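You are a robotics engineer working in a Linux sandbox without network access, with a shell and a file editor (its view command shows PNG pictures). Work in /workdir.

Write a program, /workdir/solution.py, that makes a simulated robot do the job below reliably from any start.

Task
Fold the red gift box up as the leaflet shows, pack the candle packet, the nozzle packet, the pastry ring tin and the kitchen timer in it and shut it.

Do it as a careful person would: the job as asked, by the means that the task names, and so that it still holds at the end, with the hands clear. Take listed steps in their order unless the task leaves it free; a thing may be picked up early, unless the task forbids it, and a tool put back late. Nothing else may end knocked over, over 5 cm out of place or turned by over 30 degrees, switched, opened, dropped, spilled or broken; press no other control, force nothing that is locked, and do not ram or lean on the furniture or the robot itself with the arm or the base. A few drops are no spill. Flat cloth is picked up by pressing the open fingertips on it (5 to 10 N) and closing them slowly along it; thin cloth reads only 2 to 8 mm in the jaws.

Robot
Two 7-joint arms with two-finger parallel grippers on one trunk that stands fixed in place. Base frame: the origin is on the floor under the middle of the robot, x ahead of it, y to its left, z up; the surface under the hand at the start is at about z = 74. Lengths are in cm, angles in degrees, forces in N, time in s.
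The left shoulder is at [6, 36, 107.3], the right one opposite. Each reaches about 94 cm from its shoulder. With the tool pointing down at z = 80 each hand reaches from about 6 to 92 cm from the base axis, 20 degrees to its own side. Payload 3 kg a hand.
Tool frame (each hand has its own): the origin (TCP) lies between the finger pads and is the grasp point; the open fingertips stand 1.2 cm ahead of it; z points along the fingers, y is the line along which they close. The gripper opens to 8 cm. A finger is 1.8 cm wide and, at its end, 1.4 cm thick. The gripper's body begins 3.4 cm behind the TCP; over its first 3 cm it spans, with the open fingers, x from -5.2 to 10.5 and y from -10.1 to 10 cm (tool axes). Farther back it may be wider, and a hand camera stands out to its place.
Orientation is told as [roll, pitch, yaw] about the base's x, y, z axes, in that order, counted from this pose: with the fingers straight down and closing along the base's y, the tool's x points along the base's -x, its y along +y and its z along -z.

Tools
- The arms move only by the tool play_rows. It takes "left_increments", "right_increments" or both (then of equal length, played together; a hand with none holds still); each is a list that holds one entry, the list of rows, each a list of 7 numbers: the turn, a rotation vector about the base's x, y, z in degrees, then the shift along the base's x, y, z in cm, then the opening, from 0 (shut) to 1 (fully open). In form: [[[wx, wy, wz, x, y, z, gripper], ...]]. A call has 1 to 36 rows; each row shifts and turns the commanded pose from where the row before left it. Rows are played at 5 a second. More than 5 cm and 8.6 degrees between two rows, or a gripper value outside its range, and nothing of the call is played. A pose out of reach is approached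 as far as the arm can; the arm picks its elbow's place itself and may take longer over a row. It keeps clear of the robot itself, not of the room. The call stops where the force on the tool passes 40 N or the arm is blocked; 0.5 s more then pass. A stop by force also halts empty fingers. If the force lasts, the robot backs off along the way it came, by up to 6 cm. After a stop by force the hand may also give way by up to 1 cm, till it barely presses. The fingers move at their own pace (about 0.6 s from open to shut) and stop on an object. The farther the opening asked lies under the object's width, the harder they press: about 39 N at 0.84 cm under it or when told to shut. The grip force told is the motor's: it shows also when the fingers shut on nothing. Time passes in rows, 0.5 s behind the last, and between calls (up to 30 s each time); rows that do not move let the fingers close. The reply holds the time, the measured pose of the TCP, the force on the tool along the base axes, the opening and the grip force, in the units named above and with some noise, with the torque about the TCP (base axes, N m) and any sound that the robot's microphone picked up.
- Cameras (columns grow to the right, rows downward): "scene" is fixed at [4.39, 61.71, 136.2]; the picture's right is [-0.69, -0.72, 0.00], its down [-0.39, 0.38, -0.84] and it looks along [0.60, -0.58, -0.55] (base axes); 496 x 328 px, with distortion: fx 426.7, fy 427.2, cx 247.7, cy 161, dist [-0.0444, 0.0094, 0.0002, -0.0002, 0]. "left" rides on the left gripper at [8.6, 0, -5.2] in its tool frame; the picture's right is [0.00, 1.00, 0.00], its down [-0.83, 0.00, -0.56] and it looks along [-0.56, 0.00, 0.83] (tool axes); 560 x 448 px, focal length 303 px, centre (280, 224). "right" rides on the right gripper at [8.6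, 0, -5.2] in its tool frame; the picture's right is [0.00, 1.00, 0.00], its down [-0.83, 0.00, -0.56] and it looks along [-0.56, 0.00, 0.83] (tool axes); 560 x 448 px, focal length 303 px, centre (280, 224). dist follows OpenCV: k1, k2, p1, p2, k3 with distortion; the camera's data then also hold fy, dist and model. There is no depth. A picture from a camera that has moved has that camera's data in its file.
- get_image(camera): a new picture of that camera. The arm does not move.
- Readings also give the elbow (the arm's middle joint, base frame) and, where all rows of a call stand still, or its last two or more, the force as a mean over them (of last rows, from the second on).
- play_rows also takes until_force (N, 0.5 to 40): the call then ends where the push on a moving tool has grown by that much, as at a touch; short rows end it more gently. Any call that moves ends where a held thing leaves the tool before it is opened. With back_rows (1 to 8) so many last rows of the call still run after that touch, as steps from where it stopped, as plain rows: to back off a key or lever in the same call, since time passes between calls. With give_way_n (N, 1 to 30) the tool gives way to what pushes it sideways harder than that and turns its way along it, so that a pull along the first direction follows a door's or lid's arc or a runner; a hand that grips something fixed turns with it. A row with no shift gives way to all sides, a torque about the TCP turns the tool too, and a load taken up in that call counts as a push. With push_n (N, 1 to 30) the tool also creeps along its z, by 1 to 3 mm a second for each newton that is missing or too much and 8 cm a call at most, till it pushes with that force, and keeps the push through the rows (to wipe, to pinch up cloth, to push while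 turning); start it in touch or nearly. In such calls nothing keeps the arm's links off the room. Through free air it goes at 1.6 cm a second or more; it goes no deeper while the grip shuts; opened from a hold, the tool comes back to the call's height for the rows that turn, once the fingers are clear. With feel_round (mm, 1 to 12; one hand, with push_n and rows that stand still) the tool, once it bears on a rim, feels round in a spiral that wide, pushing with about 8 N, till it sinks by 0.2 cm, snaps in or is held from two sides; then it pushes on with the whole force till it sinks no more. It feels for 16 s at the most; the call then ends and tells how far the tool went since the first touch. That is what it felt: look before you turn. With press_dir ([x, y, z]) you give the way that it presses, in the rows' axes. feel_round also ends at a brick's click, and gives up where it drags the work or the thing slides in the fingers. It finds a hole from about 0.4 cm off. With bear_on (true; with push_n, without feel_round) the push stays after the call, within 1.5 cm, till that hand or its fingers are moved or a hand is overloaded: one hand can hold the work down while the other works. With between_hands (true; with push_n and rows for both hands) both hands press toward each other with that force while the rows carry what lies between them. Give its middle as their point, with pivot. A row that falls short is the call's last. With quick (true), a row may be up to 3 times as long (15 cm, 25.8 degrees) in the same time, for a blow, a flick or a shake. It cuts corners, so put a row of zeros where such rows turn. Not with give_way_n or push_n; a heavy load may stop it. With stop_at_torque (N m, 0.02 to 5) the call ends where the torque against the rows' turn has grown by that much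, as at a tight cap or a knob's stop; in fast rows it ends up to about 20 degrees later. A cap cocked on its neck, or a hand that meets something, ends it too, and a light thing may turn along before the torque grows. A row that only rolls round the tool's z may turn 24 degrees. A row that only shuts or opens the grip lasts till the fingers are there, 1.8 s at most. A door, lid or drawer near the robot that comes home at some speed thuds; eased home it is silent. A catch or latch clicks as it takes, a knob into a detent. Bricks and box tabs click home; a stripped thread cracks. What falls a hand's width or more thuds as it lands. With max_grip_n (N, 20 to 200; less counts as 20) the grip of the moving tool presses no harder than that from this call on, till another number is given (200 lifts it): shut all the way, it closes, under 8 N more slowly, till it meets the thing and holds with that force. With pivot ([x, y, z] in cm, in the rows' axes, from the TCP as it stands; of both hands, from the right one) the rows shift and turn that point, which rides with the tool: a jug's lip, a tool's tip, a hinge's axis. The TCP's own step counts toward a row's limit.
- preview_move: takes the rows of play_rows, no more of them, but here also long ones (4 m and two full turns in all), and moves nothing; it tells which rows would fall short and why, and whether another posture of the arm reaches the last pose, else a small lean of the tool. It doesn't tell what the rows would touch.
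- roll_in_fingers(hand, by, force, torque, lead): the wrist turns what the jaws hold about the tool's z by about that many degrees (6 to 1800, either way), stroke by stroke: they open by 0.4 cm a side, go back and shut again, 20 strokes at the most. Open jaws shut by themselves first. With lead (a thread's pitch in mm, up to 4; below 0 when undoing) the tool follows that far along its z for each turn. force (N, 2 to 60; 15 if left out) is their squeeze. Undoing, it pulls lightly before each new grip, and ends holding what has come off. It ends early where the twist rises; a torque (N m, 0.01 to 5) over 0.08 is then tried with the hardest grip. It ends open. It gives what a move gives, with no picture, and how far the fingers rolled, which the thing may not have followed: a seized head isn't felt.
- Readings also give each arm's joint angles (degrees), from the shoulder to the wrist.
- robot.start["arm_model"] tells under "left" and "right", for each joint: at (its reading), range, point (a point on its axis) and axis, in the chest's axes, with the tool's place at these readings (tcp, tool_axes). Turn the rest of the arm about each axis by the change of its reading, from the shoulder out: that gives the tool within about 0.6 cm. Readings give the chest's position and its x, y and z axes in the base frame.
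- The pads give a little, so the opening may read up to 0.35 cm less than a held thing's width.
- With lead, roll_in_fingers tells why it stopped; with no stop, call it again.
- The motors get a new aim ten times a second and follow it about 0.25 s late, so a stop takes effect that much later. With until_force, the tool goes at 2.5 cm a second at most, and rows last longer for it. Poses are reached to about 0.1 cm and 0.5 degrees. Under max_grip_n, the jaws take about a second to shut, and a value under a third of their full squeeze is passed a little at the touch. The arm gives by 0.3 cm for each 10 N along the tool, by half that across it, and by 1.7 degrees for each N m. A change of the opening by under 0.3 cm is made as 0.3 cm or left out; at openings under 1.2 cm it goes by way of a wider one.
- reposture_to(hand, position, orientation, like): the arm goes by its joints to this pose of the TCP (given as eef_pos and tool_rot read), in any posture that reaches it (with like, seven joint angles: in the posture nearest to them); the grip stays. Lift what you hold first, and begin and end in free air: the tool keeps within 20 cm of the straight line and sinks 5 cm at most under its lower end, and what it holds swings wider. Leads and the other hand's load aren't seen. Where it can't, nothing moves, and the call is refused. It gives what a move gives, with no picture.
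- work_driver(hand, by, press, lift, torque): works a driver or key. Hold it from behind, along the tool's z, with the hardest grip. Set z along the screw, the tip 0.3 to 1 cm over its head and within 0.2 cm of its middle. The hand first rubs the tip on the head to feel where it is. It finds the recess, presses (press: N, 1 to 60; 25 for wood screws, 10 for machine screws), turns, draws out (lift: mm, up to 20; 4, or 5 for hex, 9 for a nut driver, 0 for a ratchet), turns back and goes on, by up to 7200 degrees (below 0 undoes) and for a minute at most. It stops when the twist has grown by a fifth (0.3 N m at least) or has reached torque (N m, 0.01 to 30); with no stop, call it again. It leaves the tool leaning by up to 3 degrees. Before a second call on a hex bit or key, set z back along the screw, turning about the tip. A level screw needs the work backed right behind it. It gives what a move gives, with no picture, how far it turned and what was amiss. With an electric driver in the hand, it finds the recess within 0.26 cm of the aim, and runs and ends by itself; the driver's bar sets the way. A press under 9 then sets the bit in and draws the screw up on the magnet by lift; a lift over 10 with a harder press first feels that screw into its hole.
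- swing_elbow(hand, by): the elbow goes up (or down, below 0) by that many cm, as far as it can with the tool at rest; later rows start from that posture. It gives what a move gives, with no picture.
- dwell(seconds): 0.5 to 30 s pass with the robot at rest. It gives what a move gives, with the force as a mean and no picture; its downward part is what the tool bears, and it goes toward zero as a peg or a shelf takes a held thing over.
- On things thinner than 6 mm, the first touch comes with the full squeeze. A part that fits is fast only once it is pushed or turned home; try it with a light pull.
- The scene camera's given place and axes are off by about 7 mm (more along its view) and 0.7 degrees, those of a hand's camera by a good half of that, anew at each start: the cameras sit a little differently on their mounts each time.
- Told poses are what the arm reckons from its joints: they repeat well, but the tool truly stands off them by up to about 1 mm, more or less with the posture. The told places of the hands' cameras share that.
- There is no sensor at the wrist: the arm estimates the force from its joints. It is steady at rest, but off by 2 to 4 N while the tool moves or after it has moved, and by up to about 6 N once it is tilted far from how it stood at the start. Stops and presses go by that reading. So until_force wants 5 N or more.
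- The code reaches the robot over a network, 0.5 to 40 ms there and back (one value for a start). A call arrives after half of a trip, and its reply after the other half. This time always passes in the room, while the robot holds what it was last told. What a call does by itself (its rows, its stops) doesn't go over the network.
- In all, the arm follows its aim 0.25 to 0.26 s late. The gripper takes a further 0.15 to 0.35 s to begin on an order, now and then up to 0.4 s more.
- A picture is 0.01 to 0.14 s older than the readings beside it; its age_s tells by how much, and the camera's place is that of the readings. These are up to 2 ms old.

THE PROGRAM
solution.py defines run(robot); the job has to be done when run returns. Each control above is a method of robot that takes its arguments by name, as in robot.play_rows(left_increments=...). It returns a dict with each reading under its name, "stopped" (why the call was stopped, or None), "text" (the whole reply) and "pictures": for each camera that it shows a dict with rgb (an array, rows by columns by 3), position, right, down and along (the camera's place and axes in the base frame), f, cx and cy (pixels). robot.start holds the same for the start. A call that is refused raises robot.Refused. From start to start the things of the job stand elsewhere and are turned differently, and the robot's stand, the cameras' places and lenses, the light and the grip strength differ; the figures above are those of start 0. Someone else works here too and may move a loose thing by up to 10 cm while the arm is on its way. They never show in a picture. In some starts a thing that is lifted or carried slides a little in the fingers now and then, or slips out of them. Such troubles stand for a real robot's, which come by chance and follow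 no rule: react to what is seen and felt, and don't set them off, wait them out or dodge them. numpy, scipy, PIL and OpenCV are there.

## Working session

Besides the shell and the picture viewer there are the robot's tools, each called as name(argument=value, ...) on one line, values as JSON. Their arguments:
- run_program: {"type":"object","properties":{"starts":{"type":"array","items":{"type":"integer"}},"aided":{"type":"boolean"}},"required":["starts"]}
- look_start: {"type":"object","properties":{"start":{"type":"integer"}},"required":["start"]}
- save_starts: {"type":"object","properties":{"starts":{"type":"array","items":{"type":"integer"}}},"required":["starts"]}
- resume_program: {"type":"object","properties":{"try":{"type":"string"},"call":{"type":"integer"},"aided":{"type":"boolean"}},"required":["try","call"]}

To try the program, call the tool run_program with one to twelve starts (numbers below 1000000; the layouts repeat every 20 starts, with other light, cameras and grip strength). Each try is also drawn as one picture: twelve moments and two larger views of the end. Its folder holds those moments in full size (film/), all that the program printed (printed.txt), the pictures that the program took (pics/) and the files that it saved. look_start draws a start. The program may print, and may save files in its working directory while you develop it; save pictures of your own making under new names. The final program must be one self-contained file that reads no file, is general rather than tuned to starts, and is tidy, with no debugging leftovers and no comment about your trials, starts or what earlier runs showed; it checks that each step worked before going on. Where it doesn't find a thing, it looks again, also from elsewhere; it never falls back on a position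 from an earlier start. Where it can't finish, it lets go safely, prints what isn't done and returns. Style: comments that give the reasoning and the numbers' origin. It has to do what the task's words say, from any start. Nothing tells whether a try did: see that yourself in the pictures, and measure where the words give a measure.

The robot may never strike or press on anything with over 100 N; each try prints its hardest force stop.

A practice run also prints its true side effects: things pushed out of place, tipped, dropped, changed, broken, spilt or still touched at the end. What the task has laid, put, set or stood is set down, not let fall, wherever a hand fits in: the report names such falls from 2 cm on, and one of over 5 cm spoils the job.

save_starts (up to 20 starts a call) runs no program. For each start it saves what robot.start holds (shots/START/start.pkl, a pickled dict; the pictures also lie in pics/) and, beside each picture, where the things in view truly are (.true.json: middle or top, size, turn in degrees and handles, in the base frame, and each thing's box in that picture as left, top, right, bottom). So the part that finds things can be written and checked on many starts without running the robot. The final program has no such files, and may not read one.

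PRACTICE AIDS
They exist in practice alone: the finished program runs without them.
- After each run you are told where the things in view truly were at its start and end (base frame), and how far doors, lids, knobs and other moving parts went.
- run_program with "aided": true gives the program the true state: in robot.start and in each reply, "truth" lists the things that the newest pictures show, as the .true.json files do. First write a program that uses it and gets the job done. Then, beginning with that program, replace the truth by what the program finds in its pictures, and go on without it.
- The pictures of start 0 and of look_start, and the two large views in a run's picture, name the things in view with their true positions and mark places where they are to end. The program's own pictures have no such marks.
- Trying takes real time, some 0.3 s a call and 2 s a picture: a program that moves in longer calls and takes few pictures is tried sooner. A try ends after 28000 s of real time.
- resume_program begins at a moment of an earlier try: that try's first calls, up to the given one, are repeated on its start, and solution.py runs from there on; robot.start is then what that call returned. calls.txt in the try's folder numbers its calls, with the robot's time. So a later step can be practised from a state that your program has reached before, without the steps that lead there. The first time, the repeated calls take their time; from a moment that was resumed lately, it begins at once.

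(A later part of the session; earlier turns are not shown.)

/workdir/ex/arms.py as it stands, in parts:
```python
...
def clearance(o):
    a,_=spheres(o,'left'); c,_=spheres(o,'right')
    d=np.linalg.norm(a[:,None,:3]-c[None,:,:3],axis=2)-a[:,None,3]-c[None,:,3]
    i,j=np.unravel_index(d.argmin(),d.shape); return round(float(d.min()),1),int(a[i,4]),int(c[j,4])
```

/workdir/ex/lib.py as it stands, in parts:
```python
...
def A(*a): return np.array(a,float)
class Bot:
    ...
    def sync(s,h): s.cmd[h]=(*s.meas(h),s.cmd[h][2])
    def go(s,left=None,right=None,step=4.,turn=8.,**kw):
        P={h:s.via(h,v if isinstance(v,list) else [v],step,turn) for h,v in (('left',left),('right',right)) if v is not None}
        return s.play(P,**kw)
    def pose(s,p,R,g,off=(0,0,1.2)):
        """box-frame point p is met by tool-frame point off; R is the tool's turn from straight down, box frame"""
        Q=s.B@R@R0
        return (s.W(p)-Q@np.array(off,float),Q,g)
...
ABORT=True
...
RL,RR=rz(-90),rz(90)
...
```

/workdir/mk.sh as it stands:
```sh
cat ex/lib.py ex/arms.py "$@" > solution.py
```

run_program(starts=[9], aided=true)

```text
start 9: the program ran to its end; ended at 181 s after 76 calls; force stops 0; side effects: gift lid is still touched; picture: runs/023_start9/film.png
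truly, at the start (base frame, cm): red gift box middle [51.3, -20.3, 74.1], turned 175.0 degrees; candle packet middle [52.9, 28.6, 75.4], turned -85.0 degrees; red gift box inside top [51.3, -20.5, 74.3], turned 175.0 degrees; nozzle packet middle [46.8, 14.3, 75.4], turned -80.0 degrees; pastry ring tin middle [45.2, 27.7, 75.4], turned -173.0 degrees; kitchen timer middle [54.5, 15.2, 75.4], turned -173.0 degrees; white goods tray middle [50.0, 21.2, 74.6], turned -173.0 degrees; red gift box right side middle [41.2, -19.4, 74.1], turned to -0.0 degrees (shut 90.0, open 0.0); red gift box back wall middle [50.4, -30.9, 74.1], turned to -0.0 degrees (shut 90.0, open 0.0); red gift box left side middle [61.4, -21.2, 74.1], turned to -0.0 degrees (shut 90.0, open 0.0); red gift box front wall middle [52.2, -9.7, 74.1], turned to -0.0 degrees (shut 90.0, open 0.0); red gift box right back ear middle [40.3, -30.0, 74.1], turned to 0.0 degrees (shut 90.0, open 0.0); red gift box wall top middle [52.5, -6.9, 74.1], turned to -0.0 degrees (shut 90.0, open 0.0); red gift box right front ear middle [42.2, -8.7, 74.1], turned to -0.0 degrees (shut 90.0, open 0.0); red gift box left back ear middle [60.5, -31.7, 74.1], turned to 0.0 degrees (shut 90.0, open 0.0); red gift box left front ear middle [62.3, -10.5, 74.1], turned to -0.0 degrees (shut 90.0, open 0.0)
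truly, at the end (base frame, cm): red gift box middle [51.5, -20.6, 74.2], turned 173.0 degrees; candle packet middle [52.9, 28.6, 75.4], turned -85.0 degrees; red gift box inside top [51.5, -20.7, 74.3], turned 173.0 degrees; nozzle packet middle [46.8, 14.3, 75.4], turned -80.0 degrees; pastry ring tin middle [45.2, 27.7, 75.4], turned -173.0 degrees; kitchen timer middle [54.5, 15.2, 75.4], turned -173.0 degrees; red gift box lid middle [49.1, -41.1, 74.1], turned to 0.0 degrees (shut 90.0, open 0.0); red gift box back wall middle [50.3, -31.1, 74.1], turned to -0.0 degrees (shut 90.0, open 0.0); red gift box right lid wing middle [40.0, -40.4, 74.1], turned to 0.0 degrees (shut 90.0, open 0.0); red gift box left lid wing middle [58.1, -42.5, 74.2], turned to 0.0 degrees (shut 90.0, open 0.0); red gift box front wall middle [52.8, -10.0, 74.2], turned to 0.0 degrees (shut 90.0, open 0.0); red gift box wall top middle [53.1, -7.2, 74.2], turned to -0.0 degrees (shut 90.0, open 0.0); red gift box right front ear middle [42.8, -8.7, 74.2], turned to 0.0 degrees (shut 90.0, open 0.0); red gift box inner wall middle [53.5, -4.5, 74.2], turned to 0.0 degrees (shut 90.0, open 0.0); red gift box lid flap middle [48.0, -50.7, 74.1], turned to 0.0 degrees (shut 90.0, open 0.0); red gift box right back ear middle [40.3, -29.9, 74.2], turned to 0.0 degrees (shut 90.0, open 0.0)
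truly, parts that move: red gift box right side turns from 90 (shut) to 0 (open) degrees: -0 at the start, -0 to -0 on the way, 0 at the end; red gift box back wall turns from 90 (shut) to 0 (open) degrees: -0 at the start, -0 to -0 on the way, -0 at the end; red gift box left side turns from 90 (shut) to 0 (open) degrees: -0 at the start, -0 to 11.8 on the way, 11.8 at the end; red gift box front wall turns from 90 (shut) to 0 (open) degrees: -0 at the start, -0 to -0 on the way, 0 at the end; red gift box right back ear turns from 90 (shut) to 0 (open) degrees: 0 at the start, 0 to 0 on the way, 0 at the end; red gift box wall top turns from 90 (shut) to 0 (open) degrees: -0 at the start, -0 to -0 on the way, -0 at the end; red gift box right front ear turns from 90 (shut) to 0 (open) degrees: -0 at the start, -0 to -0 on the way, 0 at the end; red gift box left back ear turns from 90 (shut) to 0 (open) degrees: 0 at the start, 0 to 0.1 on the way, 0.1 at the end
  CLEAR 6 (3.8, 8, 5)
  CLEAR 7 (3.8, 8, 5)
  CLEAR 8 (1.7, 8, 5)
  NOTE 8 left 9.71 left hand out of reach, approached as far as the arm can: row 2 (row 2: the arm would meet the other arm; short by 1.7 cm and 0.0 degrees)
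  CLEAR 9 (0.5, 6, 5)
  CLEAR 10 (0.4, 6, 5)
  NOTE 10 left 3.83 left hand out of reach, approached as far as the arm can: row 1 (row 1: the arm would meet the other arm; short by 0.5 cm and 0.0 degrees)
  CLEAR 11 (0.9, 6, 5)
  NOTE 11 left 0.69 left hand out of reach, approached as far as the arm can: row 35 (row 35: the arm would meet the other arm; short by 0.3 cm and 0.0 degrees)
  CLEAR 12 (0.9, 6, 5)
  NOTE 12 left 1.32 left hand out of reach, approached as far as the arm can: row 1 (row 1: the arm would meet the other arm; short by 0.3 cm and 0.0 degrees)
top z=0.06 t 31.5 l [-12.62   6.15   2.8 ] F [ 0.6 -2.3 -0.1] w 0.0 r [ 0.25 -4.04  0.42] F [-0.3 -2.6 18.7] w 7.95
top #13 | box [ 0.3 -0.1  0.1] 174.0 0 
  CLEAR 14 (0.9, 6, 5)
  NOTE 14 left 5.76 left hand out of reach, approached as far as the arm can: row 1 (row 1: the arm would meet the other arm; short by 0.4 cm and 0.0 degrees)
rest #14 | box [ 0.3 -0.1  0.1] 174.0 0 
  CLEAR 15 (0.9, 6, 5)
  CLEAR 16 (2.3, 6, 5)
  CLEAR 22 (3.6, 5, 5)
over 154 #23 | box [0.  0.  0.2] 174.0 0 
rest #24 | box [0.  0.  0.2] 174.0 0 
pinched #29 | box [0.  0.  0.2] 174.0 0 
carried #30 | box [-1.5  0.7  0.2] 174.0 0 
let go #32 | box [-1.5  0.7  0.2] 174.0 0 
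  CLEAR 34 (2.7, 6, 5)
  CLEAR 38 (-0.3, 6, 5)
  CLEAR 39 (-0.3, 6, 5)
  CLEAR 40 (1.0, 6, 5)
  CLEAR 41 (0.5, 6, 5)
top z=0.05 t 88.8 l [2.99 3.83 0.4 ] F [-4.5  2.5 19.4] w 6.01 r [11.79 -6.19  3.87] F [1.4 1.2 0. ] w 0.0
top #42 | box [-0.1 -0.1  0.1] 173.0 0 LS=11.8
  CLEAR 43 (2.6, 6, 5)
rest #43 | box [-0.1 -0.1  0.1] 173.0 0 LS=11.8
  CLEAR 44 (2.6, 6, 5)
  CLEAR 45 (1.3, 6, 5)
  CLEAR 51 (0.3, 5, 5)
over 158 #52 | box [0.  0.  0.2] 173.0 0 LS=11.8
rest #53 | box [0.  0.  0.2] 173.0 0 LS=11.8
  CLEAR 55 (2.7, 5, 5)
ear over 150 #56 | box [0.  0.  0.2] 173.0 0 LS=11.8
ear rest #57 | box [0.  0.  0.2] 173.0 0 LS=11.8
ear over 156 #60 | box [ 0.  -0.1  0.2] 173.0 0 LS=11.8
ear rest #61 | box [ 0.  -0.1  0.2] 173.0 0 
  CLEAR 70 (1.4, 5, 5)
ear over 150 #71 | box [0.  0.  0.2] 173.0 0 LS=11.8
ear rest #72 | box [0.  0.  0.2] 173.0 0 
  CLEAR 74 (2.2, 5, 5)
ear over 156 #75 | box [0.  0.  0.2] 173.0 0 
ear rest #76 | box [0.  0.  0.2] 173.0 0
```

```bash
cd /workdir && cat > ex/e9.py <<'E'
def run(robot):
    global ABORT; ABORT=False
    b=Bot(robot); b.B=np.eye(3); b.c=A(50,-21,78)
    def pr(t): print(t,clearance(b.last),*[(b.last[h+'_joint angles'],b.last[h+'_elbow']) for h in ('left','right')])
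    b.go(left=b.pose((0,14,3),RL,0),right=b.pose((0,-8,3),RR,1)); pr('start')
    for h in ('right','left'):
        for by in (-5,-7):
            b.last=robot.swing_elbow(hand=h,by=by); pr(h+str(by)); print('   ',[l for l in b.last['text'].split('\n') if not l.startswith(('left_','right_','clock','chest'))])
    b.sync('left'); b.sync('right')
    for k in range(2):
        b.go(left=b.pose((-13,7,0),RL,0),right=b.pose((0,-4,0),RR,1),step=1); pr('near')
        b.go(left=b.pose((0,14,3),RL,0),right=b.pose((0,-8,3),RR,1))
        b.go(left=b.pose((3,4,0),RL,0),right=b.pose((14,-7,0),RR,1),step=1); pr('far')
        b.go(left=b.pose((0,17,0),RL,0),right=b.pose((-12,-10,0),RR,1),step=1); pr('ear')
E
sh mk.sh ex/s1.py ex/e9.py
```

```text
(no output)
```

run_program(starts=[9], aided=true)

```text
start 9: the program ran to its end; ended at 38 s after 13 calls; force stops 0; side effects: none; picture: runs/024_start9/film.png
truly, at the start (base frame, cm): red gift box middle [51.3, -20.3, 74.1], turned 175.0 degrees; candle packet middle [52.9, 28.6, 75.4], turned -85.0 degrees; red gift box inside top [51.3, -20.5, 74.3], turned 175.0 degrees; nozzle packet middle [46.8, 14.3, 75.4], turned -80.0 degrees; pastry ring tin middle [45.2, 27.7, 75.4], turned -173.0 degrees; kitchen timer middle [54.5, 15.2, 75.4], turned -173.0 degrees; white goods tray middle [50.0, 21.2, 74.6], turned -173.0 degrees; red gift box right side middle [41.2, -19.4, 74.1], turned to -0.0 degrees (shut 90.0, open 0.0); red gift box back wall middle [50.4, -30.9, 74.1], turned to -0.0 degrees (shut 90.0, open 0.0); red gift box left side middle [61.4, -21.2, 74.1], turned to -0.0 degrees (shut 90.0, open 0.0); red gift box front wall middle [52.2, -9.7, 74.1], turned to -0.0 degrees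 (shut 90.0, open 0.0); red gift box right back ear middle [40.3, -30.0, 74.1], turned to 0.0 degrees (shut 90.0, open 0.0); red gift box wall top middle [52.5, -6.9, 74.1], turned to -0.0 degrees (shut 90.0, open 0.0); red gift box right front ear middle [42.2, -8.7, 74.1], turned to -0.0 degrees (shut 90.0, open 0.0); red gift box left back ear middle [60.5, -31.7, 74.1], turned to 0.0 degrees (shut 90.0, open 0.0); red gift box left front ear middle [62.3, -10.5, 74.1], turned to -0.0 degrees (shut 90.0, open 0.0)
truly, at the end (base frame, cm): red gift box middle [51.3, -20.3, 74.1], turned 175.0 degrees; candle packet middle [52.9, 28.6, 75.4], turned -85.0 degrees; nozzle packet middle [46.8, 14.3, 75.4], turned -80.0 degrees; pastry ring tin middle [45.2, 27.7, 75.4], turned -173.0 degrees; kitchen timer middle [54.5, 15.2, 75.4], turned -173.0 degrees; red gift box right back ear middle [40.3, -30.0, 74.1], turned to 0.0 degrees (shut 90.0, open 0.0); red gift box inner wall middle [52.7, -4.2, 74.1], turned to 0.0 degrees (shut 90.0, open 0.0); red gift box wall top middle [52.5, -6.9, 74.1], turned to -0.0 degrees (shut 90.0, open 0.0); red gift box front wall middle [52.2, -9.7, 74.1], turned to -0.0 degrees (shut 90.0, open 0.0); red gift box right front ear middle [42.2, -8.7, 74.1], turned to -0.0 degrees (shut 90.0, open 0.0); red gift box right lid wing middle [40.4, -40.5, 74.1], turned to 0.0 degrees (shut 90.0, open 0.0); red gift box right side middle [41.2, -19.4, 74.1], turned to -0.0 degrees (shut 90.0, open 0.0); red gift box back wall middle [50.4, -30.9, 74.1], turned to -0.0 degrees (shut 90.0, open 0.0); red gift box left front ear middle [62.3, -10.5, 74.1], turned to -0.0 degrees (shut 90.0, open 0.0); red gift box lid middle [49.5, -40.9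, 74.1], turned to 0.0 degrees (shut 90.0, open 0.0); red gift box left side middle [61.4, -21.2, 74.1], turned to -0.0 degrees (shut 90.0, open 0.0)
truly, parts that move: red gift box right side turns from 90 (shut) to 0 (open) degrees: -0 at the start, -0 to -0 on the way, -0 at the end; red gift box back wall turns from 90 (shut) to 0 (open) degrees: -0 at the start, -0 to -0 on the way, -0 at the end; red gift box left side turns from 90 (shut) to 0 (open) degrees: -0 at the start, -0 to -0 on the way, -0 at the end; red gift box front wall turns from 90 (shut) to 0 (open) degrees: -0 at the start, -0 to -0 on the way, -0 at the end; red gift box right back ear turns from 90 (shut) to 0 (open) degrees: 0 at the start, 0 to 0 on the way, 0 at the end; red gift box wall top turns from 90 (shut) to 0 (open) degrees: -0 at the start, -0 to -0 on the way, -0 at the end; red gift box right front ear turns from 90 (shut) to 0 (open) degrees: -0 at the start, -0 to -0 on the way, -0 at the end; red gift box left back ear turns from 90 (shut) to 0 (open) degrees: 0 at the start, 0 to 0 on the way, 0 at the end
start (8.1, 5, 5) ([24.5, 34.5, 20.3, 111.9, -19.6, 36.9, -32.9], [26.89, 23.3, 129.01]) ([7.4, 12.9, 1.6, 147.4, -1.1, 19.8, -80.1], [20.9, -33.81, 136.29])
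right-5 (11.5, 8, 8) ([24.4, 34.5, 20.3, 112.0, -19.5, 36.7, -32.8], [26.91, 23.42, 129.01]) ([-62.3, 34.0, 63.5, 142.6, -58.6, 36.0, -40.1], [22.22, -50.91, 131.38])
    []
right-7 (11.5, 8, 8) ([24.4, 34.5, 20.3, 112.0, -19.5, 36.7, -32.8], [26.91, 23.42, 129.01]) ([-72.8, 54.0, 74.1, 140.8, -75.4, 53.6, -31.9], [21.5, -59.39, 124.1])
    []
left-5 (11.6, 8, 8) ([-4.5, 49.7, 52.7, 109.0, -53.2, 49.7, -13.4], [33.81, 31.61, 123.91]) ([-72.8, 53.9, 74.1, 140.7, -75.3, 53.5, -32.0], [21.49, -59.29, 124.1])
    []
left-7 (11.5, 8, 8) ([-14.8, 66.2, 68.6, 107.2, -71.7, 64.1, -6.4], [37.09, 36.29, 117.3]) ([-72.7, 53.9, 74.1, 140.7, -75.3, 53.6, -32.0], [21.6, -59.32, 124.11])
    []
near (4.7, 8, 8) ([-3.3, 67.4, 66.8, 111.7, -74.9, 61.1, 9.8], [36.8, 30.21, 116.41]) ([-63.9, 56.7, 68.8, 138.1, -79.6, 52.1, -26.1], [25.3, -57.8, 122.2])
  CLEAR 4 (2.7, 6, 5)
far (2.7, 6, 5) ([4.7, 75.2, 64.1, 81.6, -69.6, 67.6, -11.3], [36.79, 26.0, 111.91]) ([-53.1, 64.6, 65.1, 113.0, -73.0, 58.6, -40.9], [30.02, -55.49, 117.68])
ear (19.4, 8, 8) ([-18.1, 67.2, 66.3, 110.4, -73.9, 61.1, -6.9], [37.3, 38.29, 116.5]) ([-86.7, 47.8, 73.0, 159.7, -87.7, 44.8, -24.8], [15.29, -60.48, 126.79])
near (4.6, 8, 8) ([-3.6, 68.0, 67.3, 111.6, -75.4, 61.8, 9.8], [36.88, 30.3, 116.22]) ([-63.3, 56.0, 68.5, 138.0, -79.2, 51.5, -25.9], [25.41, -57.48, 122.4])
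  CLEAR 8 (2.6, 6, 5)
far (2.6, 6, 5) ([4.7, 75.5, 64.3, 81.2, -69.9, 67.9, -11.4], [36.82, 26.0, 111.8]) ([-52.8, 64.5, 64.9, 112.8, -72.9, 58.5, -40.8], [30.11, -55.4, 117.79])
ear (19.3, 8, 8) ([-17.8, 66.9, 66.0, 110.1, -73.6, 60.8, -7.1], [37.2, 38.1, 116.6]) ([-86.0, 47.6, 72.6, 159.4, -87.6, 44.6, -24.6], [15.6, -60.39, 126.79])
```

```bash
cd /workdir && ls && cat ex/lib.py
```

```text
ex
lay.py
mk.sh
mont.py
pics
runs
shots
solution.py
start0
t.py
tools.py
v
import time
import numpy as np, cv2
from scipy.spatial.transform import Rotation as Rot, Slerp
R0=np.diag([-1.,1,-1])
def rx(a): return Rot.from_euler('x',a,degrees=True).as_matrix()
def ry(a): return Rot.from_euler('y',a,degrees=True).as_matrix()
def rz(a): return Rot.from_euler('z',a,degrees=True).as_matrix()
def A(*a): return np.array(a,float)
class Bot:
    def __init__(s,robot):
        s.r=robot; s.last=robot.start; s.cmd={}; s.T={}; s.n=0
        for h in ('left','right'):
            p,R=s.meas(h); s.cmd[h]=(p,R,min(1,s.last[h+'_grip_width']/8))
        s.note(robot.start)
    def note(s,o):
        t=o.get('truth')
        if t:
            if isinstance(t,dict): t=t.get('things',t)
            for x in t: s.T[x['name'].replace('red gift box ','')]=dict(x,n=s.n)
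    def meas(s,h):
        o=s.last
        return np.array(o[h+'_eef_pos'],float), Rot.from_euler('xyz',o[h+'_tool_rot'],degrees=True).as_matrix()@R0
    def F(s,h): return np.array(s.last[h+'_ft_force'])
    def frame(s):
        b=s.T['red gift box']; s.c=A(b['centre'][0],b['centre'][1],74.0); s.B=rz(b['yaw']-180)
    def W(s,p): return s.c+s.B@np.array(p,float)
    def L(s,p): return s.B.T@(np.array(p,float)-s.c)
    def rows(s,h,poses):
        p,R,g=s.cmd[h]; out=[]
        for q,Q,g in poses:
            out.append([*Rot.from_matrix(Q@R.T).as_rotvec(degrees=True),*(q-p),float(g)]); p,R=q,Q
        return [[float(x) for x in r] for r in out]
    def play(s,poses,**kw):
        n=max(len(v) for v in poses.values())
        poses={h:list(v)+[v[-1]]*(n-len(v)) for h,v in poses.items()}
        for i in range(0,n,36):
            a={h+'_increments':[s.rows(h,v[i:i+36])] for h,v in poses.items()}
            o=s.r.play_rows(**a,**kw); s.n+=1; s.last=o; s.note(o)
            cl=clearance(o)
            if cl[0]<4: print('  CLEAR',s.n,cl)
            for h,v in poses.items():
                s.cmd[h]=v[i:i+36][-1]
                err=np.linalg.norm(s.meas(h)[0]-s.cmd[h][0])
                extra=[l for l in o['text'].split('\n') if not l.startswith(('left_','right_','clock','chest','left joints','right joints')) and 'as much as' not in l and 'stops so far' not in l]
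                if extra and h==list(poses)[0]: print('  NOTE',s.n,h,round(err,2),' | '.join(extra)[:200])
                if o['stopped'] or 'push_n' in kw or err>1: s.cmd[h]=(*s.meas(h),s.cmd[h][2])
            if o['stopped']:
                if 'until_force' not in kw and ABORT: s.st('STOP'); s.angles(); raise SystemExit
                break
        return o
    def line(s,a,b,step=4.,turn=8.):
        ang=np.degrees(Rot.from_matrix(b[1]@a[1].T).magnitude())
        n=int(max(1,np.ceil(np.linalg.norm(b[0]-a[0])/step),np.ceil(ang/turn)))
        sl=Slerp([0,1],Rot.from_matrix([a[1],b[1]]))
        return [(a[0]+(b[0]-a[0])*k/n,sl(k/n).as_matrix(),a[2]+(b[2]-a[2])*k/n) for k in range(1,n+1)]
    def via(s,h,pts,step=4.,turn=8.):
        out=[]; a=s.cmd[h]
        for b in pts: out+=s.line(a,b,step,turn); a=b
        return out
    def sync(s,h): s.cmd[h]=(*s.meas(h),s.cmd[h][2])
    def go(s,left=None,right=None,step=4.,turn=8.,**kw):
        P={h:s.via(h,v if isinstance(v,list) else [v],step,turn) for h,v in (('left',left),('right',right)) if v is not None}
        return s.play(P,**kw)
    def pose(s,p,R,g,off=(0,0,1.2)):
        """box-frame point p is met by tool-frame point off; R is the tool's turn from straight down, box frame"""
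        Q=s.B@R@R0
        return (s.W(p)-Q@np.array(off,float),Q,g)
    def tip(s,h,off=(0,0,1.2)):
        p,R=s.meas(h); return s.L(p+R@np.array(off,float))
    def look(s,c):
        o=s.r.get_image(camera=c); s.n+=1; s.note(o); return o['pictures'][c]
    def angles(s,tag=''):
        b=s.T['red gift box']
        print(tag,'#%d'%s.n,'| box',np.round(s.L(b['centre']),1),b['yaw'],b['tilt'],' '.join(''.join(w[0] for w in k.split()).upper()+('w' if 'wing' in k else '')+'=%g'%v['now'] for k,v in s.T.items() if 'now' in v and v['n']==s.n and abs(v['now'])>0.4))
    def st(s,tag=''):
        print(tag,'t',s.last['clock'],*[f"{h[0]} {np.round(s.tip(h),2)} F {np.round(s.B.T@s.F(h),1)} w {s.last[h+'_grip_width']}" for h in ('left','right')])
ABORT=True
np.set_printoptions(precision=2,suppress=True,linewidth=200)
def survey(b):
    b.go(left=b.pose((-6,14,28),rz(0),1),right=b.pose((-6,-16,28),rz(0),1))
    b.look('left'); b.look('right'); print(len([k for k,v in b.T.items() if v['n']==b.n and 'now' in v]),'hinges')
def hold(b,h,p,R,g,N=20):
    b.go(**{h:b.pose((p[0],p[1],1.4),R,g)},step=3); b.sync(h)
    b.go(**{h:b.pose((p[0],p[1],-.5),R,g)},step=.3,until_force=6)
    b.play({h:[b.cmd[h]]*5},push_n=N,bear_on=True)

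def cs(a): return A(np.cos(np.radians(a)),np.sin(np.radians(a)))
RL,RR=rz(-90),rz(90)
def release(b,h,z=9):
    t=b.tip(h); p,R,g=b.cmd[h]
    b.go(**{h:[(p+A(0,0,1.5),R,g)]},step=.5); b.sync(h); p,R,g=b.cmd[h]; t=b.tip(h)
    b.go(**{h:(p+A(0,0,z-t[2]),R,g)},step=2.5)
def dwell(b,t):
    o=b.r.dwell(seconds=t); b.n+=1; b.last=o; b.note(o)
def yawof(R): return np.degrees(np.arctan2(R[1,1],R[0,1]))
def grab(b,h):
    p,R=b.meas(h); b.anchor=(h,b.L(p),yawof(R)-yawof(b.B))
def track(b):
    h,q,a=b.anchor; p,R=b.meas(h)
    b.B=rz(yawof(R)-a-90); c=p-b.B@q; b.c=A(c[0],c[1],74.)

def drag(b,h,c,yaw):
    hh,q,a=b.anchor; p,R,g=b.cmd[h]
    D=rz(yaw)@b.B.T; goal=A(c[0],c[1],74)+rz(yaw)@q; goal[2]=p[2]
    b.go(**{h:(goal,D@R,g)},step=1,turn=3,push_n=18)
    b.play({h:[b.cmd[h]]*5},push_n=20,bear_on=True); track(b); b.angles('dragged')
```

```bash
cd /workdir && cat ex/arms.py ex/s1.py ex/r1.py mk.sh tools.py mont.py
```

```text
def _dh(a,d,al,q):
    ca,sa,c,s=np.cos(al),np.sin(al),np.cos(q),np.sin(q)
    return np.array([[c,-s,0,a],[s*ca,c*ca,-sa,-d*sa],[s*sa,c*sa,ca,d*ca],[0,0,0,1]])
_H=np.pi/2
_DH=[(0,33.3,0),(0,0,-_H),(0,31.6,_H),(8.25,0,_H),(-8.25,38.4,-_H),(0,0,_H),(8.8,0,_H)]
_SP={2:[(0,0,-12,6),(0,0,-6,6),(8.25,0,0,5.7),(8.25,5.5,0,5.7),(4,3,-2,5.7)],
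3:[(0,0,0,5.7),(0,0,5.5,5.7),(-8.25,6,0,5.7),(-8.25,10,0,5.7),(-4,3,3,5.7)],
4:[(0,0,-22,5.7),(0,3,-19,5.3),(0,6,-15,4.3),(0,8,-10,3.8),(0,8.5,-5,4.2),(0,8,0,5.2),(0,5,0,5.2)],
5:[(0,0,0,5),(0,0,2,5),(8.8,0,0,4.7),(8.8,4,0,4.6),(8.8,-3,0,4.6),(4.4,1.5,0,5)],
6:[(0,0,7.5,4.6),(4.3,4.3,8,3.2)]}
def spheres(o,h):
    a=np.radians(o[h+'_joint angles'])*[-1,1,-1,1,-1,1,-1]; q=[-a[0],a[1],-a[2],-a[3],-a[4],np.pi-a[5],np.pi/4-a[6]]
    T=np.diag([1.,-1 if h=='left' else 1,1,1]); T[:3,3]=(6,36 if h=='left' else -36,74); out=[]
    for i,(x,d,al) in enumerate(_DH):
        T=T@_dh(x,d,al,q[i])
        for s in _SP.get(i,[]): out.append([*(T@[*s[:3],1])[:3],s[3],i+1])
    p=np.array(o[h+'_eef_pos']); R=Rot.from_euler('xyz',o[h+'_tool_rot'],degrees=True).as_matrix()@R0
    for y in np.linspace(-7.6,7.6,6):
        for z in (-5.9,-8): out.append([*(p+R@[0,y,z]),2.7,8])
    out+= [[*(p+R@[8.6,0,-5.6]),2.4,9],[*(p+R@[5,0,-8]),2,9],[*(p+R@[-3,0,-7]),2.2,8],[*p,1.5,10]]
    return np.array(out),(T@[0,0,21.04,1])[:3]-p
def clearance(o):
    a,_=spheres(o,'left'); c,_=spheres(o,'right')
    d=np.linalg.norm(a[:,None,:3]-c[None,:,:3],axis=2)-a[:,None,3]-c[None,:,3]
    i,j=np.unravel_index(d.argmin(),d.shape); return round(float(d.min()),1),int(a[i,4]),int(c[j,4])
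HL=rx(-8)@RL; HR=rx(8)@RR
HOLD={'left':HL,'right':HR}; PUSH={'left':rx(-15)@RL,'right':rx(15)@RR}; SG={'left':1,'right':-1}; OTHER={'left':'right','right':'left'}
def press(b,h,p,N=20,g=1):
    b.frame(); hold(b,h,p,HOLD[h],g,N); b.frame(); grab(b,h)
def lift_side(b,h,s,top=54):
    off=(.9,-1.4*s*SG[h],1.2); b.frame(); v=7*SG[h]
    P=lambda r,z:b.pose((s*(7.65+r),v,z),PUSH[h],0,off)
    b.go(**{h:[P(2,8),P(2,1.2)]},step=3); b.sync(h)
    b.go(**{h:P(2,-.3)},step=.3,until_force=5)
    z=b.tip(h,off)[2]-.27
    b.go(**{h:[P(2,1),P(5.7,1),P(5.7,z+.3)]},step=1.5); b.sync(h)
    rows=b.via(h,[P(5.5,z),P(4.3,z)],step=.25)
    for a in list(range(2,20,2))+list(range(20,top+1,4)):
        r=np.interp(a,[25,50],[4.3,4.55]); rows.append(P(r*cs(a)[0],z+r*cs(a)[1]))
    b.play({h:rows}); dwell(b,1.5); b.st('top z=%.2f'%z); b.angles('top')
    b.go(**{h:[P(3.9,2.9),P(5.5,2.6),P(5.5,8)]},step=1); b.angles('rest')
def side2(b,h,s,over,a0=26):
    off=(.9,-1.4*s*SG[h],1.2); b.frame(); v=SG[h]
    P=lambda r,z:b.pose((s*(7.65+r),v,z),PUSH[h],0,off)
    def at(a):
        c,n=cs(a)
        if a<=85: return P(4.6*c+.15*n+.1,.15+4.9*n-.9)
        return P(4.0*c+.15*n,.15+4.0*n-.15*c)
    z0=4.9*cs(a0)[1]-.75
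    b.go(**{h:[P(5.8,8),P(5.8,z0)]},step=3); b.sync(h)
    b.play({h:b.via(h,[at(a0)],step=.5)+[at(a) for a in np.linspace(a0,over,22)]}); dwell(b,5); b.angles('over %d'%over)
    b.play({h:[at(a) for a in np.linspace(over,70,9)[1:]]+[P(2.8,6),P(2.8,8)]}); b.angles('rest')
def ear(b,h,s,f,over,R,z=2.3,r=4.3):
    # closed fingers as a block 1.8 x 2.8; its nearest corner or face touches the ear
    Q=R@R0; ex,ey=Q[:2,0],Q[:2,1]; b.frame()
    def P(a,zz=z,gap=0):
        c,n=cs(a); d=A(-s*n,f*c); nrm=A(s*c,f*n)
        reach=.9*abs(nrm@ex)+1.6*abs(nrm@ey)
        p=A(s*7.65,f*7.82)+r*d+(.15+reach+gap)*nrm
        return b.pose((p[0],p[1],zz),R,0)
    b.go(**{h:[P(0,8,1.2),P(0,z,1.2)]},step=3); b.sync(h)
    b.play({h:[P(a) for a in np.linspace(0,over,20)]}); dwell(b,5); b.angles('ear over %d'%over)
    b.play({h:[P(a) for a in np.linspace(over,72,8)[1:]]+[P(72,5.5),P(72,8)]}); b.angles('ear rest')
def carry(b,h,s,c,yaw=0):
    b.frame(); R=RR if h=='right' else RL
    b.go(**{h:[b.pose((s*7.65,0,8),R,.5),b.pose((s*7.65,0,2.6),R,.5)]},step=3); b.sync(h)
    b.play({h:[b.pose((s*7.65,0,2.6),R,0)]},max_grip_n=20); b.angles('pinched')
    b.c=A(c[0],c[1],74); b.B=rz(yaw)
    b.go(**{h:b.pose((s*7.65,0,2.65),R,0)},step=1.5,turn=3); b.angles('carried')
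    b.play({h:[b.pose((s*7.65,0,2.65),R,.4)]}); b.go(**{h:b.pose((s*7.65,0,9),R,.4)}); b.angles('let go')
def part1(b,c):
    yaw=yawof(b.B)-90; h='left' if yaw<5 else 'right'; o=OTHER[h]
    b.go(**{h:b.pose((-10,14*SG[h],12),PUSH[h],0),o:b.pose((0,6*SG[o],10),HOLD[o],1)})
    press(b,o,(0,4*SG[o])); lift_side(b,h,-1)
    release(b,o,7); b.go(**{o:b.pose((0,17*SG[o],7),HOLD[o],1)}); press(b,o,(0,17*SG[o]))
    side2(b,h,-1,154); release(b,o,9)
    b.go(left=b.pose((0,22,14),HL,.75))
    carry(b,'right',-1,c)
    b.go(right=b.pose((10,-10,9),PUSH['right'],0)); b.go(left=b.pose((3,4,8),HL,.75))
    press(b,'left',(3,4.0),g=.75); lift_side(b,'right',1)
    release(b,'left',7); b.go(left=b.pose((0,17,7),HL,1)); press(b,'left',(0,17))
    side2(b,'right',1,158)
    ear(b,'right',1,-1,150,RR); ear(b,'right',-1,-1,156,RR)
    b.go(right=b.pose((0,-18,8),HR,1)); press(b,'right',(0,-18)); release(b,'left',8)
    b.go(left=b.pose((0,16.3,8),RL,0))
    ear(b,'left',1,1,150,RL); ear(b,'left',-1,1,156,RL)
def run(robot):
    b=Bot(robot); b.frame()
    b.go(left=b.pose((-14,12,32),rz(0),1),right=b.pose((-14,-14,32),rz(0),1)); b.look('left'); b.look('right')
    part1(b,(53,-21))
cat ex/lib.py ex/arms.py "$@" > solution.py
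import json,pickle,numpy as np,cv2
def start(i): return pickle.load(open(f'/workdir/shots/{i}/start.pkl','rb'))
def truth(i):
    T={}
    for c in ['scene','right','left']:
        for t in json.load(open(f'/workdir/shots/{i}/pics/000_{c}.true.json'))['things']: T[t['name']]=t
    return T
def proj(p,P):
    d=np.asarray(P,float)-p['position']
    z=d@np.asarray(p['along']); x=d@np.asarray(p['right'])/z; y=d@np.asarray(p['down'])/z
    if 'dist' in p and p['dist'] is not None:
        k1,k2,p1,p2,k3=p['dist']; r=x*x+y*y; g=1+k1*r+k2*r*r+k3*r**3
        x,y=x*g+2*p1*x*y+p2*(r+2*x*x),y*g+p1*(r+2*y*y)+2*p2*x*y
    return np.stack([p['cx']+p['f']*x,p['cy']+p.get('fy',p['f'])*y],-1)
def loadpic(path):
    p=json.load(open(path.replace('.png','.json')))
    p={k:(np.array(v) if isinstance(v,list) else v) for k,v in p.items()}
    p['rgb']=cv2.imread(path)[:,:,::-1].copy(); return p
import sys,cv2,numpy as np,glob,os
# usage: mont.py out cols scale files...
out,cols,sc=sys.argv[1],int(sys.argv[2]),float(sys.argv[3]); fs=sys.argv[4:]
ims=[]
for f in fs:
    im=cv2.imread(f); 
    if im.shape[:2]!=(448,560):
        k=min(448/im.shape[0],560/im.shape[1]); im=cv2.resize(im,None,fx=k,fy=k); c=np.zeros((448,560,3),np.uint8); c[:im.shape[0],:im.shape[1]]=im[:448,:560]; im=c
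    im=cv2.resize(im,None,fx=sc,fy=sc,interpolation=cv2.INTER_AREA if sc<1 else cv2.INTER_CUBIC)
    cv2.putText(im,os.path.basename(f)[:-4],(4,16),0,.55,(0,255,255),2); ims.append(im)
while len(ims)%cols: ims.append(np.zeros_like(ims[0]))
cv2.imwrite(out,np.vstack([np.hstack(ims[i:i+cols]) for i in range(0,len(ims),cols)]))
```

View /workdir/start0/pics/000_scene.png

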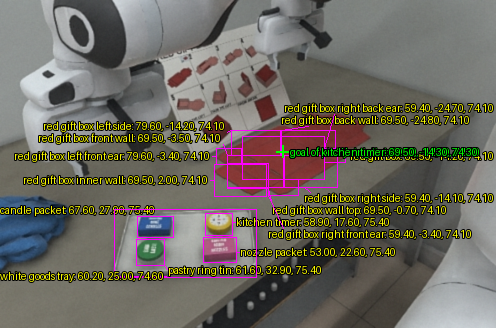

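```bash
cd /workdir && ls v pics runs && ls runs/024* runs/023* && cat runs/023*/printed.txt | head -80
```

```text
pics:

runs:
002_start9
003_start1
004_start1
005_start1
006_start9
007_start9
008_start16
009_start16
010_start9
011_start9
012_start9
013_start9
014_start16
015_start9
016_start9
017_start9
018_start9
019_start9
020_start9
021_start9
022_start9
023_start9
024_start9

v:
a.png
all_left0.png
all_left1.png
all_right0.png
all_right1.png
all_scene0.png
all_scene1.png
b.png
runs/023_start9:
calls.txt
film
film.png
pics
printed.txt
solution.py

runs/024_start9:
calls.txt
film
film.png
pics
printed.txt
solution.py
  CLEAR 6 (3.8, 8, 5)
  CLEAR 7 (3.8, 8, 5)
  CLEAR 8 (1.7, 8, 5)
  NOTE 8 left 9.71 left hand out of reach, approached as far as the arm can: row 2 (row 2: the arm would meet the other arm; short by 1.7 cm and 0.0 degrees)
  CLEAR 9 (0.5, 6, 5)
  CLEAR 10 (0.4, 6, 5)
  NOTE 10 left 3.83 left hand out of reach, approached as far as the arm can: row 1 (row 1: the arm would meet the other arm; short by 0.5 cm and 0.0 degrees)
  CLEAR 11 (0.9, 6, 5)
  NOTE 11 left 0.69 left hand out of reach, approached as far as the arm can: row 35 (row 35: the arm would meet the other arm; short by 0.3 cm and 0.0 degrees)
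  CLEAR 12 (0.9, 6, 5)
  NOTE 12 left 1.32 left hand out of reach, approached as far as the arm can: row 1 (row 1: the arm would meet the other arm; short by 0.3 cm and 0.0 degrees)
top z=0.06 t 31.5 l [-12.62   6.15   2.8 ] F [ 0.6 -2.3 -0.1] w 0.0 r [ 0.25 -4.04  0.42] F [-0.3 -2.6 18.7] w 7.95
top #13 | box [ 0.3 -0.1  0.1] 174.0 0 
  CLEAR 14 (0.9, 6, 5)
  NOTE 14 left 5.76 left hand out of reach, approached as far as the arm can: row 1 (row 1: the arm would meet the other arm; short by 0.4 cm and 0.0 degrees)
rest #14 | box [ 0.3 -0.1  0.1] 174.0 0 
  CLEAR 15 (0.9, 6, 5)
  CLEAR 16 (2.3, 6, 5)
  CLEAR 22 (3.6, 5, 5)
over 154 #23 | box [0.  0.  0.2] 174.0 0 
rest #24 | box [0.  0.  0.2] 174.0 0 
pinched #29 | box [0.  0.  0.2] 174.0 0 
carried #30 | box [-1.5  0.7  0.2] 174.0 0 
let go #32 | box [-1.5  0.7  0.2] 174.0 0 
  CLEAR 34 (2.7, 6, 5)
  CLEAR 38 (-0.3, 6, 5)
  CLEAR 39 (-0.3, 6, 5)
  CLEAR 40 (1.0, 6, 5)
  CLEAR 41 (0.5, 6, 5)
top z=0.05 t 88.8 l [2.99 3.83 0.4 ] F [-4.5  2.5 19.4] w 6.01 r [11.79 -6.19  3.87] F [1.4 1.2 0. ] w 0.0
top #42 | box [-0.1 -0.1  0.1] 173.0 0 LS=11.8
  CLEAR 43 (2.6, 6, 5)
rest #43 | box [-0.1 -0.1  0.1] 173.0 0 LS=11.8
  CLEAR 44 (2.6, 6, 5)
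  CLEAR 45 (1.3, 6, 5)
  CLEAR 51 (0.3, 5, 5)
over 158 #52 | box [0.  0.  0.2] 173.0 0 LS=11.8
rest #53 | box [0.  0.  0.2] 173.0 0 LS=11.8
  CLEAR 55 (2.7, 5, 5)
ear over 150 #56 | box [0.  0.  0.2] 173.0 0 LS=11.8
ear rest #57 | box [0.  0.  0.2] 173.0 0 LS=11.8
ear over 156 #60 | box [ 0.  -0.1  0.2] 173.0 0 LS=11.8
ear rest #61 | box [ 0.  -0.1  0.2] 173.0 0 
  CLEAR 70 (1.4, 5, 5)
ear over 150 #71 | box [0.  0.  0.2] 173.0 0 LS=11.8
ear rest #72 | box [0.  0.  0.2] 173.0 0 
  CLEAR 74 (2.2, 5, 5)
ear over 156 #75 | box [0.  0.  0.2] 173.0 0 
ear rest #76 | box [0.  0.  0.2] 173.0 0 
```

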